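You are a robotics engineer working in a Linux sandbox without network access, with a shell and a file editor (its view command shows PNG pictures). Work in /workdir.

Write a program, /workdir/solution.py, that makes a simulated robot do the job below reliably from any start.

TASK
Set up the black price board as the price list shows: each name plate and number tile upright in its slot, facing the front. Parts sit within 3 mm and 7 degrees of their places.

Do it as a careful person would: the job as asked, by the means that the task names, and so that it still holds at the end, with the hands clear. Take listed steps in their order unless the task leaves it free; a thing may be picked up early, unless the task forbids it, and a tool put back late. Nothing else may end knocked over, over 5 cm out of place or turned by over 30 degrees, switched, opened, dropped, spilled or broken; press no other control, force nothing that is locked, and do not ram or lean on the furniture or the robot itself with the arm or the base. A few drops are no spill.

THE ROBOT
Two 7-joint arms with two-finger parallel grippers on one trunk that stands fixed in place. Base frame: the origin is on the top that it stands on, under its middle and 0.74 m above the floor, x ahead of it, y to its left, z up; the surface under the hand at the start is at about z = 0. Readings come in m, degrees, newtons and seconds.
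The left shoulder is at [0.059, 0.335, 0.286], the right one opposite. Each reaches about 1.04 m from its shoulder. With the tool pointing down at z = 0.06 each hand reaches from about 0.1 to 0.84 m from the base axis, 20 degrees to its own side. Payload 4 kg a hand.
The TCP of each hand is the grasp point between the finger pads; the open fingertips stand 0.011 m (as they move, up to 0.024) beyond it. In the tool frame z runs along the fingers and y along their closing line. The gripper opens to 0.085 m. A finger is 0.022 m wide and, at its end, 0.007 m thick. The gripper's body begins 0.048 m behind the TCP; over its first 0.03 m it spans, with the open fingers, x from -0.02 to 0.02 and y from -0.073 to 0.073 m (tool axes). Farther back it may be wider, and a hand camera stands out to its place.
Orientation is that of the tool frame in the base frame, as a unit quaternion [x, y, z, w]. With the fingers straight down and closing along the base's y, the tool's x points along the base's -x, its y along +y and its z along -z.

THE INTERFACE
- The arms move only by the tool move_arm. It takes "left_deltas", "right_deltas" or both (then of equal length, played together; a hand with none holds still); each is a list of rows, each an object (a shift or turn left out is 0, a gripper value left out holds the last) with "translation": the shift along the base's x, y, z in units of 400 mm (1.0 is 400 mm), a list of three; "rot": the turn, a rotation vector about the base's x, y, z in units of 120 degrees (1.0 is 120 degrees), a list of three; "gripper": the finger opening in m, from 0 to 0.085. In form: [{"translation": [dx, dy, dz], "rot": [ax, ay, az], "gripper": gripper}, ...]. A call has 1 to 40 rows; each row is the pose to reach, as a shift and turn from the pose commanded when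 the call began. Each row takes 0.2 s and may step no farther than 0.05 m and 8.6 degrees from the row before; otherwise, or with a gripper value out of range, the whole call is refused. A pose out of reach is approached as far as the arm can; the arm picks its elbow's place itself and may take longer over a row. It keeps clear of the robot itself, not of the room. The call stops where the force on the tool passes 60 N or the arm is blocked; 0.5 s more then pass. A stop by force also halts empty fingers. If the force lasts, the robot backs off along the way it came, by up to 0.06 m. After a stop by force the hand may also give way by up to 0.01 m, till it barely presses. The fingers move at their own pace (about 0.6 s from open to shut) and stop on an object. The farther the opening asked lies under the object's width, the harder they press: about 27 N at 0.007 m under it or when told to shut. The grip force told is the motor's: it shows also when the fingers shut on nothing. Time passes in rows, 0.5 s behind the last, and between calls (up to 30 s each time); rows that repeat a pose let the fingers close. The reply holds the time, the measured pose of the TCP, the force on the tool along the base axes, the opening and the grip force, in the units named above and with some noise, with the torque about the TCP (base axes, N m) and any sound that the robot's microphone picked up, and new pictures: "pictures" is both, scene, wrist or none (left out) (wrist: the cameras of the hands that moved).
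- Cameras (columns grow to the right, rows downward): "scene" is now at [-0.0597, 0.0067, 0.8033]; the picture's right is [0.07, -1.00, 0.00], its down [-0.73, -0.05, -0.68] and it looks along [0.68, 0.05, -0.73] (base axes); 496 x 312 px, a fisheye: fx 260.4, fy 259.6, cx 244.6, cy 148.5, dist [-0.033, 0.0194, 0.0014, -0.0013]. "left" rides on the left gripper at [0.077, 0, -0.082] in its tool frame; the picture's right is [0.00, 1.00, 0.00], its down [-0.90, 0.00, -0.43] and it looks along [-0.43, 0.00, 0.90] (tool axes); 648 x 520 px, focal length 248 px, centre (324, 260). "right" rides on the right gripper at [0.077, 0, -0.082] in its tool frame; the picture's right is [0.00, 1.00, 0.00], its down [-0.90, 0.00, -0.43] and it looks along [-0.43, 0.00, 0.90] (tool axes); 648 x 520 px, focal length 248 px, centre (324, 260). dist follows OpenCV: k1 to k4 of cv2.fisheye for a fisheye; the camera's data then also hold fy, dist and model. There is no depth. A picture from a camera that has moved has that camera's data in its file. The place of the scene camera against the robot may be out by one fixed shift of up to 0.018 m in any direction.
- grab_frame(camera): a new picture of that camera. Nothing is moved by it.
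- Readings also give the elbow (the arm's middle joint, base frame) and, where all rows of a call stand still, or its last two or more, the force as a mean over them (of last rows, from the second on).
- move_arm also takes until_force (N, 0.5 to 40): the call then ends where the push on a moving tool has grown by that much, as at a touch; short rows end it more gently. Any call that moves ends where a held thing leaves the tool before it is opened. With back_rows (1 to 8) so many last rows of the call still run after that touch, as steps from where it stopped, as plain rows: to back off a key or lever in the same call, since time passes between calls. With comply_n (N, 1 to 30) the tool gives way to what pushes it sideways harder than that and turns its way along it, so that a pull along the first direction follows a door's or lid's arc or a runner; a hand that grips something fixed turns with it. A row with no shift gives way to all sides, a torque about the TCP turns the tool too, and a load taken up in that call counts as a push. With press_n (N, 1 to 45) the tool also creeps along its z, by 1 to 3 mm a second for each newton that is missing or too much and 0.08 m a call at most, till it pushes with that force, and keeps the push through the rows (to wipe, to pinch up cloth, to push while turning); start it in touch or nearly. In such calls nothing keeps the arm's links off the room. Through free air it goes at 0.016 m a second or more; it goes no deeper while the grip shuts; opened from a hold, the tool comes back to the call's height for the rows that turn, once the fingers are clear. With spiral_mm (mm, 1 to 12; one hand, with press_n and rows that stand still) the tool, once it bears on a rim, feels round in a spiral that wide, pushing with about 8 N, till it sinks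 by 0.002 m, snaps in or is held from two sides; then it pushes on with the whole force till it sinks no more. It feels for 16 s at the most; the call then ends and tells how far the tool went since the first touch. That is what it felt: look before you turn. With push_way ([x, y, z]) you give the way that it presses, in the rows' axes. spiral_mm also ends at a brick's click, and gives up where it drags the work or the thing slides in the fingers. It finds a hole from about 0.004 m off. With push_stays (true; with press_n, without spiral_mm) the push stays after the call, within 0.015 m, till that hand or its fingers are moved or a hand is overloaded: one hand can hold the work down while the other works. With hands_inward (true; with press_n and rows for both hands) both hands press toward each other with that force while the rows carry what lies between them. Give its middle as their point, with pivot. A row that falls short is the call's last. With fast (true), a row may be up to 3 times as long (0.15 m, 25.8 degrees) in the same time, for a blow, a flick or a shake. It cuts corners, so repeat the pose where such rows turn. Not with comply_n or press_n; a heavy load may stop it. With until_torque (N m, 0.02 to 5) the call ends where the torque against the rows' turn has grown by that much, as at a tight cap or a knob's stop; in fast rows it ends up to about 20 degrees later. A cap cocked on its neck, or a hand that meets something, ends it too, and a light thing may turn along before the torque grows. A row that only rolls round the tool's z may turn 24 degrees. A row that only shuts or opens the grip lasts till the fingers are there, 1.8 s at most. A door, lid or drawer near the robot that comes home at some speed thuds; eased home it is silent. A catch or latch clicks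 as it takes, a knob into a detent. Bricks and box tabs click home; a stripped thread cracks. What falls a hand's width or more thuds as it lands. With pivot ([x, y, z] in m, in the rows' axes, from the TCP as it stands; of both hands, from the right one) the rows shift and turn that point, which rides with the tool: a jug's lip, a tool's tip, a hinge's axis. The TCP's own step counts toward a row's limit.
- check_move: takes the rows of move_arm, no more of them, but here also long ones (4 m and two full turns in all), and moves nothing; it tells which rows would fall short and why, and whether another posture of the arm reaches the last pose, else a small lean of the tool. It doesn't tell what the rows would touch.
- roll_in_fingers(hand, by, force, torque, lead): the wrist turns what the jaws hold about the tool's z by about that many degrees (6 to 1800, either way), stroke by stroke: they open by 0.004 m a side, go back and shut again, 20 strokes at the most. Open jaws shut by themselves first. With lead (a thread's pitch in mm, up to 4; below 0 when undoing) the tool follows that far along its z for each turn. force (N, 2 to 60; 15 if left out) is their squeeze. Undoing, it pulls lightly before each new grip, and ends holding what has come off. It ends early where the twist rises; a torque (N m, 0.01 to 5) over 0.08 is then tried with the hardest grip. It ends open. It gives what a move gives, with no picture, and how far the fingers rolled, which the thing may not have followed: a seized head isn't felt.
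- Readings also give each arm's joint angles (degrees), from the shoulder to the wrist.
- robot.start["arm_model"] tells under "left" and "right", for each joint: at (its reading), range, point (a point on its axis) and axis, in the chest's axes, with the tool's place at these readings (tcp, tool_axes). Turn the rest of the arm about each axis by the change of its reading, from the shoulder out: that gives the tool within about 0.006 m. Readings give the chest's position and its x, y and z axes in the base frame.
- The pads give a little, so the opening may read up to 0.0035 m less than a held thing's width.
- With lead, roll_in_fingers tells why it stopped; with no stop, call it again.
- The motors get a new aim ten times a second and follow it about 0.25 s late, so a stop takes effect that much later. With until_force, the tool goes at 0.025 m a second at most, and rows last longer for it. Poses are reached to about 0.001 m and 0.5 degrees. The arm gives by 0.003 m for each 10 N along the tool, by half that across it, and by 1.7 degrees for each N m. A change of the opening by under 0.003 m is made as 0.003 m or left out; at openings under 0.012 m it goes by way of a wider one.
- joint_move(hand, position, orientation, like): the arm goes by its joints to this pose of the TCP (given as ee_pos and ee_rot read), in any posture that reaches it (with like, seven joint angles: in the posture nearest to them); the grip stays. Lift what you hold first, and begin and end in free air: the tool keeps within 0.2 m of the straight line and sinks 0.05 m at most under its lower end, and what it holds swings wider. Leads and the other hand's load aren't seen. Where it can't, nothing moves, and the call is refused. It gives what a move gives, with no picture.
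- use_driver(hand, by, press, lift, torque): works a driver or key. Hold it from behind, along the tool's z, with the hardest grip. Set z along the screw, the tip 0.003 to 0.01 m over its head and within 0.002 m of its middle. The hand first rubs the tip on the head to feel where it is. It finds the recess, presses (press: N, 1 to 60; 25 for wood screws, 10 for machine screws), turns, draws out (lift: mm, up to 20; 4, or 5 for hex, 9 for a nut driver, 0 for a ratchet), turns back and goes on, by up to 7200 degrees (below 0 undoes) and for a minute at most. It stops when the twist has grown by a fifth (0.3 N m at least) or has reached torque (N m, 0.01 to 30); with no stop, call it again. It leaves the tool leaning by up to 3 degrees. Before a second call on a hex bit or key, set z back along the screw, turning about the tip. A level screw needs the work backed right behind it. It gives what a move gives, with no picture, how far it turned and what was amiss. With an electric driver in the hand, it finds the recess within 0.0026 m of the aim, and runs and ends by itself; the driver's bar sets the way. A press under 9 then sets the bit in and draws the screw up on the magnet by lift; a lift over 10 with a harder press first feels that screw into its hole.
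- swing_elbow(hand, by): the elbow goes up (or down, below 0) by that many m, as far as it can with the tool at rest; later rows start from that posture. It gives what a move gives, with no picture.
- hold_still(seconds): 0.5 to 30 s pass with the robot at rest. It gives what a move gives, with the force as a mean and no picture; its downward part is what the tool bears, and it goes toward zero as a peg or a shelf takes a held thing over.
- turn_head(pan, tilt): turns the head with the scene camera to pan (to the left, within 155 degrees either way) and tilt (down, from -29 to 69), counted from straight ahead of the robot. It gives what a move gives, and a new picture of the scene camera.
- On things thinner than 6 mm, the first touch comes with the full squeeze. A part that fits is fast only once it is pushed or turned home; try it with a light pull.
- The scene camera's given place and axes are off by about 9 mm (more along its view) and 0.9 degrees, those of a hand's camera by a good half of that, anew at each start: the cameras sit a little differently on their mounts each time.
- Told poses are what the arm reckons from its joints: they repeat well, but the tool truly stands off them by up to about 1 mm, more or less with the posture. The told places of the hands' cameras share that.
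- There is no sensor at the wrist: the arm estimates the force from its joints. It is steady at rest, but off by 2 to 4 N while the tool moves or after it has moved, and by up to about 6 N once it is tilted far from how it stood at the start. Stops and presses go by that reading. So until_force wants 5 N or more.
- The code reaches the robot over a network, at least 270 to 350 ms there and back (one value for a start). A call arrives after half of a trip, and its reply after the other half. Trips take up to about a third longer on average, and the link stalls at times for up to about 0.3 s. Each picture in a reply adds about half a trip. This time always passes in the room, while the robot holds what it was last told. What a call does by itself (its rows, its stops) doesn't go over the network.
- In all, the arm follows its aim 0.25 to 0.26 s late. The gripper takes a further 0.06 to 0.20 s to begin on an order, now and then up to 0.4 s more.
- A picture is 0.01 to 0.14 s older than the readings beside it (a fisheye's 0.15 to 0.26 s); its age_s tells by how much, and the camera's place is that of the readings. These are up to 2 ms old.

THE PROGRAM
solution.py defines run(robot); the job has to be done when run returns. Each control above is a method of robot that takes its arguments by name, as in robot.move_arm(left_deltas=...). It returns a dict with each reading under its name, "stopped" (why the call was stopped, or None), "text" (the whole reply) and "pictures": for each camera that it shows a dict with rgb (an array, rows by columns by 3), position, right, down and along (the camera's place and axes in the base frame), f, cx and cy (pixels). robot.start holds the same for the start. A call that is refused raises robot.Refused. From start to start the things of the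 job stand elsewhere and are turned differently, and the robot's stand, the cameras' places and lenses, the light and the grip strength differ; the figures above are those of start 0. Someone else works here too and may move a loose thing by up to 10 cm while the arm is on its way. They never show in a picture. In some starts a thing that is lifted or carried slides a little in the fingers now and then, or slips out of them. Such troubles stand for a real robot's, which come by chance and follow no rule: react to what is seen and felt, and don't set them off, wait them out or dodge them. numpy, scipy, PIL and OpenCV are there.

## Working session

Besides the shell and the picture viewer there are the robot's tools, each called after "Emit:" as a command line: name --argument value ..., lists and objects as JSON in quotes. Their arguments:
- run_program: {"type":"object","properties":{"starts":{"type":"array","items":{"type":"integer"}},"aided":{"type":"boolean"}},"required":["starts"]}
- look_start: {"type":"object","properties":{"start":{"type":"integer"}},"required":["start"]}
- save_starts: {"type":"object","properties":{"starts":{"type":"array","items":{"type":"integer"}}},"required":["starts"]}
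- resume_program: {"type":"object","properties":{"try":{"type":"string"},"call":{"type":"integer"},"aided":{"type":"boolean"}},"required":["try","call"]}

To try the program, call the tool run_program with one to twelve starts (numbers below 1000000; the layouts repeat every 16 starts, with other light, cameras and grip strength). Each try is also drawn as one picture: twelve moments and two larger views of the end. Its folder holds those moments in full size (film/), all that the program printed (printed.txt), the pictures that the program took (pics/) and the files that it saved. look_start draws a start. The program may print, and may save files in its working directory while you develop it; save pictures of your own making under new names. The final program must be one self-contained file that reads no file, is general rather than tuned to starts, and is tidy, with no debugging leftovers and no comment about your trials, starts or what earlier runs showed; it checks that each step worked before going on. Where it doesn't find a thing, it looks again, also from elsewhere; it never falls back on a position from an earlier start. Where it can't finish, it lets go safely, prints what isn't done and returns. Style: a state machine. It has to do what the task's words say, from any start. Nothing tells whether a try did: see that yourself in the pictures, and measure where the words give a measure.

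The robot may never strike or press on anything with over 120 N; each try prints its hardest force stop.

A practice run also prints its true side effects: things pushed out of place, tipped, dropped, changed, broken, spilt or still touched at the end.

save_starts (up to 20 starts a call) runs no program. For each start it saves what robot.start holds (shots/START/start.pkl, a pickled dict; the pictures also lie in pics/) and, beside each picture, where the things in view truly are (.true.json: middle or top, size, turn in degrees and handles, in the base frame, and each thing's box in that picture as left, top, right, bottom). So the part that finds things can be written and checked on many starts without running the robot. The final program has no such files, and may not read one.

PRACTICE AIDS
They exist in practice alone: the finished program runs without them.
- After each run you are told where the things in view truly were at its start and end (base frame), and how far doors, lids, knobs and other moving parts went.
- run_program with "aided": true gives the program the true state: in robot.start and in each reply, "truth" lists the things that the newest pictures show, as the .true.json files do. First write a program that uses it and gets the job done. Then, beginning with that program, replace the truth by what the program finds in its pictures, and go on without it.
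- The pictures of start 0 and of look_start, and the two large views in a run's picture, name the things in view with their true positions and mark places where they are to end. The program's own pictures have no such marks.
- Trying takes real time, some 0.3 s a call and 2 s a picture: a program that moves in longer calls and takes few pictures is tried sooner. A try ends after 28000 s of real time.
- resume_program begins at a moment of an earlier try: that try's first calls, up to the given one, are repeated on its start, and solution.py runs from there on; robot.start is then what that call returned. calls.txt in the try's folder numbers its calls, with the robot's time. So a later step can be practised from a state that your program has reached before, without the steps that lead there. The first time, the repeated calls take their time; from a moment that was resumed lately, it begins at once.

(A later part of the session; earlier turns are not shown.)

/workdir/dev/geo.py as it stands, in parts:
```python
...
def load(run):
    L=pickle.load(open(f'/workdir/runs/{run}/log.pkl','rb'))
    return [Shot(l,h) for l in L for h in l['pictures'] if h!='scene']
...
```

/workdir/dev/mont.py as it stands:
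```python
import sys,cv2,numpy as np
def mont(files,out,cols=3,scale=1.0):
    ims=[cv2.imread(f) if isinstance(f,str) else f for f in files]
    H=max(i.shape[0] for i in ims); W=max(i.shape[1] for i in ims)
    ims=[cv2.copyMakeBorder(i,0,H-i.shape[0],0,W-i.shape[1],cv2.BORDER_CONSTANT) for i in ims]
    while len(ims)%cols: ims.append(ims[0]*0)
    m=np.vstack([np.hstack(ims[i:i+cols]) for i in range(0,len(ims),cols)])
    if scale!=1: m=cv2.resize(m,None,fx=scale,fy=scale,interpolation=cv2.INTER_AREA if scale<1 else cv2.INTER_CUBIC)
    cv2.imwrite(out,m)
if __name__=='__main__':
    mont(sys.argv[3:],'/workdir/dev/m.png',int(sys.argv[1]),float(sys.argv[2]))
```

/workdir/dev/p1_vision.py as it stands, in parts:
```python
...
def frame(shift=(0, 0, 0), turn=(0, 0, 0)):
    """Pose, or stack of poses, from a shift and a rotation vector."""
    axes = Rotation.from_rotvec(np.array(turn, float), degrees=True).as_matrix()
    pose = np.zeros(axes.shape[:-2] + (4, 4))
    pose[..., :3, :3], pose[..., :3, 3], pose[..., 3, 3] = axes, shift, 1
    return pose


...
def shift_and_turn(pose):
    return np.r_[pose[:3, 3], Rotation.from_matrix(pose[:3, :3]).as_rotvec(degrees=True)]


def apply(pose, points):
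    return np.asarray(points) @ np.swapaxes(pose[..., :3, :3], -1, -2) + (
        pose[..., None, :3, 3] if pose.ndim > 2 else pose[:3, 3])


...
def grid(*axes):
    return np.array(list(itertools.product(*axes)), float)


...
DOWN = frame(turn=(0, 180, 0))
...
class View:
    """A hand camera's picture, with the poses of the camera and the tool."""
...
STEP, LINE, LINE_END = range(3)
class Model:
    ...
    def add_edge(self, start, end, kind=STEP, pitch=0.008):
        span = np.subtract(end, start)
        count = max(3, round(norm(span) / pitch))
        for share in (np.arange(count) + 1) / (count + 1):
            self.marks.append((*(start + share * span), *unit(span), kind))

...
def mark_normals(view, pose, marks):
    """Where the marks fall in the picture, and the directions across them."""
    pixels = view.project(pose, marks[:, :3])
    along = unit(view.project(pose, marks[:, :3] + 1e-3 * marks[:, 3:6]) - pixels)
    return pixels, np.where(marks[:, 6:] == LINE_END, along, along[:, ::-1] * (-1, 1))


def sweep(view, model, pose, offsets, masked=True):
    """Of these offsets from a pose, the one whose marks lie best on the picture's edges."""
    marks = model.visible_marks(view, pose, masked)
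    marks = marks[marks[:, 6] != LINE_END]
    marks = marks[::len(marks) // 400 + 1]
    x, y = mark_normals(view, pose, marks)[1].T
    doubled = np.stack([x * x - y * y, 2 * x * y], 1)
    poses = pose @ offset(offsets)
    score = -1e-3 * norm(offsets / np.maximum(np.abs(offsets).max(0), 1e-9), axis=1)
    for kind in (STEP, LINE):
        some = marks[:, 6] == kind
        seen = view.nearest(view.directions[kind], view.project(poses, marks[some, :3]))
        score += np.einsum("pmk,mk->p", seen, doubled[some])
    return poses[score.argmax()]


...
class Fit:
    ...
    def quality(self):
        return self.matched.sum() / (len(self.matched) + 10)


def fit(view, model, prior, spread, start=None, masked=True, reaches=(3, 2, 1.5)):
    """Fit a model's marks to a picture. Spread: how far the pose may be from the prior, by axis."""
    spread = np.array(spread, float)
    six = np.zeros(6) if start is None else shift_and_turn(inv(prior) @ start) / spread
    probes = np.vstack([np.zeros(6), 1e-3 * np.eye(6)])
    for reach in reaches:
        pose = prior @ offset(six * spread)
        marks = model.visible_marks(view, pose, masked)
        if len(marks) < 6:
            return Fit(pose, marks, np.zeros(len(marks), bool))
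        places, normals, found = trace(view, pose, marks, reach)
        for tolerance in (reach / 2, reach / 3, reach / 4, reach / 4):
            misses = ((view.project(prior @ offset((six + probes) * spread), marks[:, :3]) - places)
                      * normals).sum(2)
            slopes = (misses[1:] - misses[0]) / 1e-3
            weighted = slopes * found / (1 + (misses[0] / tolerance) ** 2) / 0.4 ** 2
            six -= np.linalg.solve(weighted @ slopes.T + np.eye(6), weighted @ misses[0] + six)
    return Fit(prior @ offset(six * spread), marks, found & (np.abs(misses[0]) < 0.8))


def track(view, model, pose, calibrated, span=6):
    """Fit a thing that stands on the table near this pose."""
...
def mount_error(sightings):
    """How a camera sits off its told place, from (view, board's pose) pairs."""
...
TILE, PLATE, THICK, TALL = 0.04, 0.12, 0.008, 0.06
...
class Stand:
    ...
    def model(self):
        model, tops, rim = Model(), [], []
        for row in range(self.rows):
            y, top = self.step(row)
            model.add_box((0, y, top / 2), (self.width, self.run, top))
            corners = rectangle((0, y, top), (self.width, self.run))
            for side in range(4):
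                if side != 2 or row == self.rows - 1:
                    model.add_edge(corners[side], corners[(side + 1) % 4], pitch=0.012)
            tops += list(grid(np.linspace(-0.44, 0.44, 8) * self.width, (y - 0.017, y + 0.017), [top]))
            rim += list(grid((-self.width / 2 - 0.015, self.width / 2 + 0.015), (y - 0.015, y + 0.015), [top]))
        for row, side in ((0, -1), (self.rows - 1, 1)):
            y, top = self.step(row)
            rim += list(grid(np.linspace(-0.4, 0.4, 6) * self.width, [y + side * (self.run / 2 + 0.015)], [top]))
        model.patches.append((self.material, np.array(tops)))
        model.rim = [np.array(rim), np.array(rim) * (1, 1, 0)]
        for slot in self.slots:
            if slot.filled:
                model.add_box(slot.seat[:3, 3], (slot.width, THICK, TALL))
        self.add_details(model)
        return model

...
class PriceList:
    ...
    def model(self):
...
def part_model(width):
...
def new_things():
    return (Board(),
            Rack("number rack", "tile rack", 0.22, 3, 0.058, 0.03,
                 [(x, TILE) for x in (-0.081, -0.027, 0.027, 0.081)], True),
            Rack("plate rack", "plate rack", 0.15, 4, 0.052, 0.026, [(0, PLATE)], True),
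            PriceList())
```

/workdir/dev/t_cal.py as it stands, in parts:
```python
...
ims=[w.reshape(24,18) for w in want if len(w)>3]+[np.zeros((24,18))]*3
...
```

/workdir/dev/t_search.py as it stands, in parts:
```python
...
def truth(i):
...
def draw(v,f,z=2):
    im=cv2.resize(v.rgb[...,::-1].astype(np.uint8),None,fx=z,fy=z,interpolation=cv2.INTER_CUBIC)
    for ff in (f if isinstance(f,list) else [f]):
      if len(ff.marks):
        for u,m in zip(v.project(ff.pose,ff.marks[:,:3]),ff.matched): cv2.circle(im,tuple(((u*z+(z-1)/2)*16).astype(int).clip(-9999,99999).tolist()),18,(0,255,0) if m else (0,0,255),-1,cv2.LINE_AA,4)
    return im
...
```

View /workdir/dev/m.png

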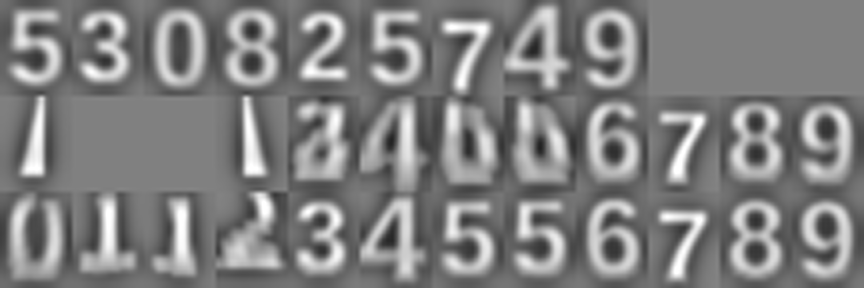

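```bash
cd /workdir/dev; python3 - <<'E'
s=open('p1_vision.py').read()
s=s.replace('''def sweep(view, model, pose, offsets, masked=True):''','''def crosswise(marks):
    """Which marks fix a thing's place along its x."""
    return (np.abs(marks[:, 3]) < 0.5) | (marks[:, 6] == LINE_END)


def sweep(view, model, pose, offsets, masked=True):''')
s=s.replace('''    marks = marks[::len(marks) // 400 + 1]
    x, y = mark_normals(view, pose, marks)[1].T
    doubled = np.stack([x * x - y * y, 2 * x * y], 1)
''','''    x, y = mark_normals(view, pose, marks)[1].T
    doubled = np.stack([x * x - y * y, 2 * x * y], 1) * np.where(crosswise(marks), 3, 1)[:, None]
''')
s=s.replace('''        return self.matched.sum() / (len(self.matched) + 10)
''','''        """Share of matched marks, among the lengthwise or the crosswise ones, whichever is less."""
        cross = crosswise(self.marks)
        return min(self.matched[some].sum() / (some.sum() + 3) for some in (cross, ~cross))
''')
s=s.replace("model.add_edge(corners[side], corners[(side + 1) % 4], pitch=0.012)","model.add_edge(corners[side], corners[(side + 1) % 4], pitch=0.008 if side % 2 else 0.014)")
s=s.replace("reaches=(3, 2, 1.5)","reaches=(4, 2.5, 1.5)")
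open('p1_vision.py','w').write(s)
E
python3 t_cal.py | head -34 | cut -c1-60 | paste - - ; python3 t_search.py | cut -c1-170
cat > t_hold.py <<'E'
from t_search import *
np.set_printoptions(precision=2,suppress=True,linewidth=200)
def mm(p): s=shift_and_turn(p); return np.r_[s[:3]*1000,s[3:]]
L=pickle.load(open('/workdir/runs/005_start10/log.pkl','rb')); T=truth(10)
P=[(h,l['pictures'][h],l) for l in L for h in l['pictures']]
board,nr,pr,lst=new_things(); ims=[]
for h,idx,w,side,sv in(('left',(4,5,6,7,8),TILE,180,1),('right',(12,13,14,15,16),PLATE,0,0)):
    S=[]
    for i in (sv,)+idx[2:]:
        v=View(P[i][1],np.eye(4)); f=track(v,board.model(),T['price board'],False); S.append((v,f.pose)); print(round(f.quality,2),end=' ')
    E=mount_error(S); print(mm(E))
    for i in idx:
        v=View(P[i][1],E); prior=v.tool@inv(frame((0,0,.032),(0,0,side))@DOWN); m=part_model(w)
        for name,sp in(('tight',(.002,.003,.0007,.7,.5,.7)),('wide',(.008,.003,.008,.7,10,.7))):
            st=sweep(v,m,prior,grid(np.arange(-.003,.0031,.001),np.arange(-.004,.0041,.0005),[0],[0],[0],[0]),False)
            f=fit(v,m,prior,sp,st,False); e=inv(prior)@f.pose; c=np.array([w/2*(1 if side else -1),0,-.03])
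            print(i,name,round(f.quality,2),f.matched.sum(),len(f.marks),mm(e),'corner',(apply(e,c)-c)*1000)
        ims.append(draw(v,f,4)[4*135:4*425,4*280:4*370])
mont(ims,'m.png',10,.55)
E
python3 t_hold.py
```

```text
mount [-0.    0.04 -0.   -0.02  0.   -0.  ]	left [-1.28  4.12 -9.52 -0.6   0.32 -0.23]
   sub [-0.98  3.09 -9.72 -0.71  0.3  -0.31]	   sub [-1.59  4.98 -8.99 -0.5   0.2   0.13]
   sub [-0.65  3.39 -9.71 -0.65  0.23 -0.24]	   sub [-1.58  4.35 -9.22 -0.59  0.4  -0.37]
   0.95 [ 0.53 -0.06  0.14 -0.25 -0.01  0.08]	   0.98 [ 0.58  0.22 -0.06 -0.03  0.01  0.08]
   0.94 [ 0.24 -0.04  0.33 -0.2  -0.1   0.08]	   0.92 [ 0.06 -0.27  0.17 -0.28 -0.11  0.09]
   0.92 [-0.32 -0.27  0.07 -0.27 -0.01  0.1 ]	   0.94 [-0.06  0.04 -0.42 -0.16 -0.1   0.05]
   0.94 [ 0.26 -0.39  0.13 -0.21 -0.17  0.12]	   0.94 [ 0.11 -0.83 -0.18 -0.18 -0.11  0.1 ]
   0.92 [ 0.59 -0.89 -0.11 -0.08 -0.07  0.08]	   0.93 [ 0.69 -0.97  0.07 -0.08 -0.01  0.08]
   0.92 [ 0.82 -0.63 -0.26 -0.15  0.13  0.06]	   0.91 [ 0.95 -0.82  0.19 -0.1   0.03  0.08]
   0.94 [ 0.32 -0.86 -0.04 -0.08 -0.07  0.1 ]	right [-0.38  1.91 -1.39 -0.13 -0.17  0.01]
   sub [-0.42  0.54 -1.26 -0.21 -0.15  0.02]	   sub [-0.61  2.45 -0.6  -0.14 -0.09 -0.38]
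   sub [-0.39  2.18 -0.52 -0.14 -0.01 -0.01]	   sub [-0.7   0.47 -1.57 -0.26 -0.13  0.03]
   0.93 [ 0.18 -2.19  0.74 -0.07  0.04  0.09]	   0.14 [-2.44 -1.79  0.18 -0.43 -0.18  0.1 ]
   0.9 [-0.06 -2.1   0.79 -0.11  0.06  0.09]	   0.93 [ 0.81 -1.71  0.58 -0.23  0.13  0.08]
   0.93 [ 1.19 -1.54  0.88 -0.19  0.09  0.06]	   0.93 [ 0.97 -1.39  1.15 -0.16  0.13  0.07]
   0.95 [ 0.59 -1.17  0.76 -0.27  0.08  0.06]	   0.98 [ 0.53 -1.2   0.64 -0.29  0.02  0.1 ]
   0.96 [-0.03 -0.73  0.67 -0.07  0.04  0.07]	0.8947368421052632
 0  0.97/342   6,  -0  0.94/269   4,  -0  0.22/158 386, -64  0.63/104   6,  -0 |2s| 0.98/408   4,   0  0.84/174   4,   0  0.95/230   4,  -0  0.33/175 326,-176 |3s|
 1  0.19/152  61,  -0  0.21/208 322,-177  0.29/ 94 441, 143  0.89/141   3,   0 |2s| 0.95/407   3,   0  0.95/164   1,   0  0.95/227   5,   0  0.32/140 376, 179 |3s|
 2  0.96/280   6,   0  0.93/290   4,   1  0.30/129 473, 102  0.90/102 nan, nan |2s| 0.97/407   6,  -0  0.91/202   5,   0  0.96/240   7,   0  0.33/ 65 nan, nan |3s|
 3  0.38/218   7,   0  0.94/268   1,   0  0.23/190 422, -44  0.90/146   2,   1 |2s| 0.30/293  52,   0  0.21/291 317, -52  0.24/168 546,  22  0.70/160   2,   0 |2s|
 4  0.94/341  11,  -0  0.95/228  10,   0  0.32/162 489, 136  0.88/166  13,  -1 |3s| 0.98/401   7,   0  0.32/241 687,  37  0.94/171   7,   0  0.15/145 405,-150 |2s|
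 5  0.08/281 225,  93  0.88/263   4,   0  0.27/181 708,-177  none              |2s| 0.94/391   6,  -1  0.23/228 165, 130  0.87/ 81   6,  -1  0.24/ 90 143, 174 |2s|
 6  0.22/249 582, -93  0.25/288 294, 164  0.25/193 541, 104  0.94/187   6,  -0 |3s| 0.97/400   4,   0  0.13/248 751,  53  0.30/121 682, 159  0.81/168   3,   0 |3s|
 7  0.95/204   3,   0  0.96/292   2,  -0  0.33/165 477,  90  0.93/153 nan, nan |3s| 0.95/409  13,   0  0.96/212  14,   0  0.95/197  12,   0  0.38/177 nan, nan |3s|
 8  0.57/338   2,   1  0.26/289 577,   8  0.38/196 497, 129  0.94/184   3,  -0 |3s| 0.26/185  35,   0  0.24/277 567,-174  0.20/159 589,-143  0.91/115   5,  -1 |2s|
 9  0.55/194  14,   0  0.95/280   3,   0  0.26/120 454, 118  0.85/119   5,  -1 |2s| 0.84/152   4,   0  0.18/176 385,-154  0.90/166   3,  -0  0.76/160   5,  -0 |2s|
10  0.92/248   4,  -0  0.22/283 483,  42  0.29/143 380, 144  0.92/151   8,  -1 |2s| 0.94/407   2,   1  0.06/255 724,  82  0.87/172   2,   0  0.36/149  87,  -4 |3s|
11  0.83/181   7,   0  0.95/271   5,  -0  0.39/ 42  85,  95  0.25/ 89  46,   4 |2s| 0.95/225  15,  -0  0.28/245 320,  13  0.94/242  12,  -1  0.92/159  16,  -1 |3s|
12  0.18/215 623, -90  0.26/252 443,-139  0.24/167 603,-135  0.93/124   5,  -0 |2s| 0.88/173   6,  -0  0.26/277 391,  30  0.28/ 87 752,-157  0.88/108   6,   0 |2s|
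13  0.96/347  13,   1  0.96/289  11,   1  0.36/142 416, 137  0.91/131  12,   0 |3s| 0.92/343   7,   0  0.16/288 718, 180  0.96/239   7,  -0  0.83/153   5,   0 |3s|
14  0.95/197   7,  -1  0.93/188   4,  -1  0.31/114 443, 134  0.92/160  10,  -1 |2s| 0.93/406   2,   0  0.28/230 385, 110  0.96/240   3,   1  0.38/174  93,   0 |3s|
15  0.95/397   9,  -0  0.91/182   8,  -0  0.30/146 513,-170  0.92/109  11,  -1 |3s| 0.96/391   5,   0  0.16/242 795,  86  0.33/138 631,-127  0.81/174   2,   0 |3s|
0.88 0.82 0.87 0.26 [ 7.84  3.67 -2.5   0.24 -0.17 -0.77]
4 tight 0.63 44 63 [-0.67 -2.35  1.12  0.22 -0.32  0.35] corner [-0.5  -2.11  1.24]
4 wide 0.67 47 63 [ 1.46 -2.46  2.95  0.34 -1.59  0.25] corner [ 2.28 -2.2   3.52]
5 tight 0.56 47 63 [-2.77 -2.35 -0.43 -0.   -0.32  0.81] corner [-2.61 -2.07 -0.32]
5 wide 0.48 46 63 [-3.1  -2.31 -1.07 -0.05 -0.5   0.77] corner [-2.84 -2.06 -0.89]
6 tight 0.44 36 63 [-2.7  -2.69 -0.42 -1.2  -0.28 -0.19] corner [-2.55 -3.38 -0.32]
6 wide 0.44 35 63 [-2.81 -2.68 -0.61 -1.21 -0.34 -0.2 ] corner [-2.64 -3.38 -0.49]
7 tight 0.48 35 63 [-2.75 -2.72 -0.46 -1.46 -0.29 -0.17] corner [-2.6  -3.54 -0.35]
7 wide 0.48 36 63 [-2.88 -2.72 -0.67 -1.47 -0.35 -0.17] corner [-2.7  -3.54 -0.53]
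8 tight 0.37 35 63 [-1.56 -2.15  0.52  0.47 -1.01  0.43] corner [-1.03 -1.75  0.87]
8 wide 0.37 35 63 [-1.51 -2.15  0.54  0.47 -1.13  0.43] corner [-0.92 -1.75  0.94]
0.95 0.89 0.51 0.58 [-3.21  0.45 -1.54  0.23  0.12  0.17]
12 tight 0.82 71 77 [ 0.54 -2.63 -3.18  0.39  0.26  0.17] corner [ 0.41 -2.6  -2.91]
12 wide 0.82 71 77 [ 0.65 -2.63 -3.44  0.38  0.17  0.16] corner [ 0.56 -2.6  -3.27]
13 tight 0.84 72 77 [ 0.37 -2.51 -3.04  0.59  0.35  0.25] corner [ 0.19 -2.46 -2.68]
13 wide 0.84 72 77 [ 0.49 -2.52 -3.31  0.58  0.24  0.23] corner [ 0.37 -2.46 -3.06]
14 tight 0.66 62 77 [-0.25 -2.49 -2.07  0.3   0.19  0.29] corner [-0.35 -2.64 -1.87]
14 wide 0.59 64 77 [ 0.26 -2.59 -5.71  0.22  0.46  0.2 ] corner [ 0.02 -2.69 -5.23]
15 tight 0.65 56 77 [-0.26 -2.67 -1.69 -0.24  0.05  0.27] corner [-0.28 -3.07 -1.64]
15 wide 0.67 58 77 [-0.19 -2.67 -1.95 -0.23  0.01  0.25] corner [-0.19 -3.05 -1.94]
16 tight 0.49 44 77 [-0.15 -2.54  0.81 -0.01 -0.56  0.64] corner [ 0.15 -3.22  0.23]
16 wide 0.55 47 77 [-0.57 -2.57  3.98  0.01 -0.86  0.7 ] corner [-0.11 -3.29  3.09]
```

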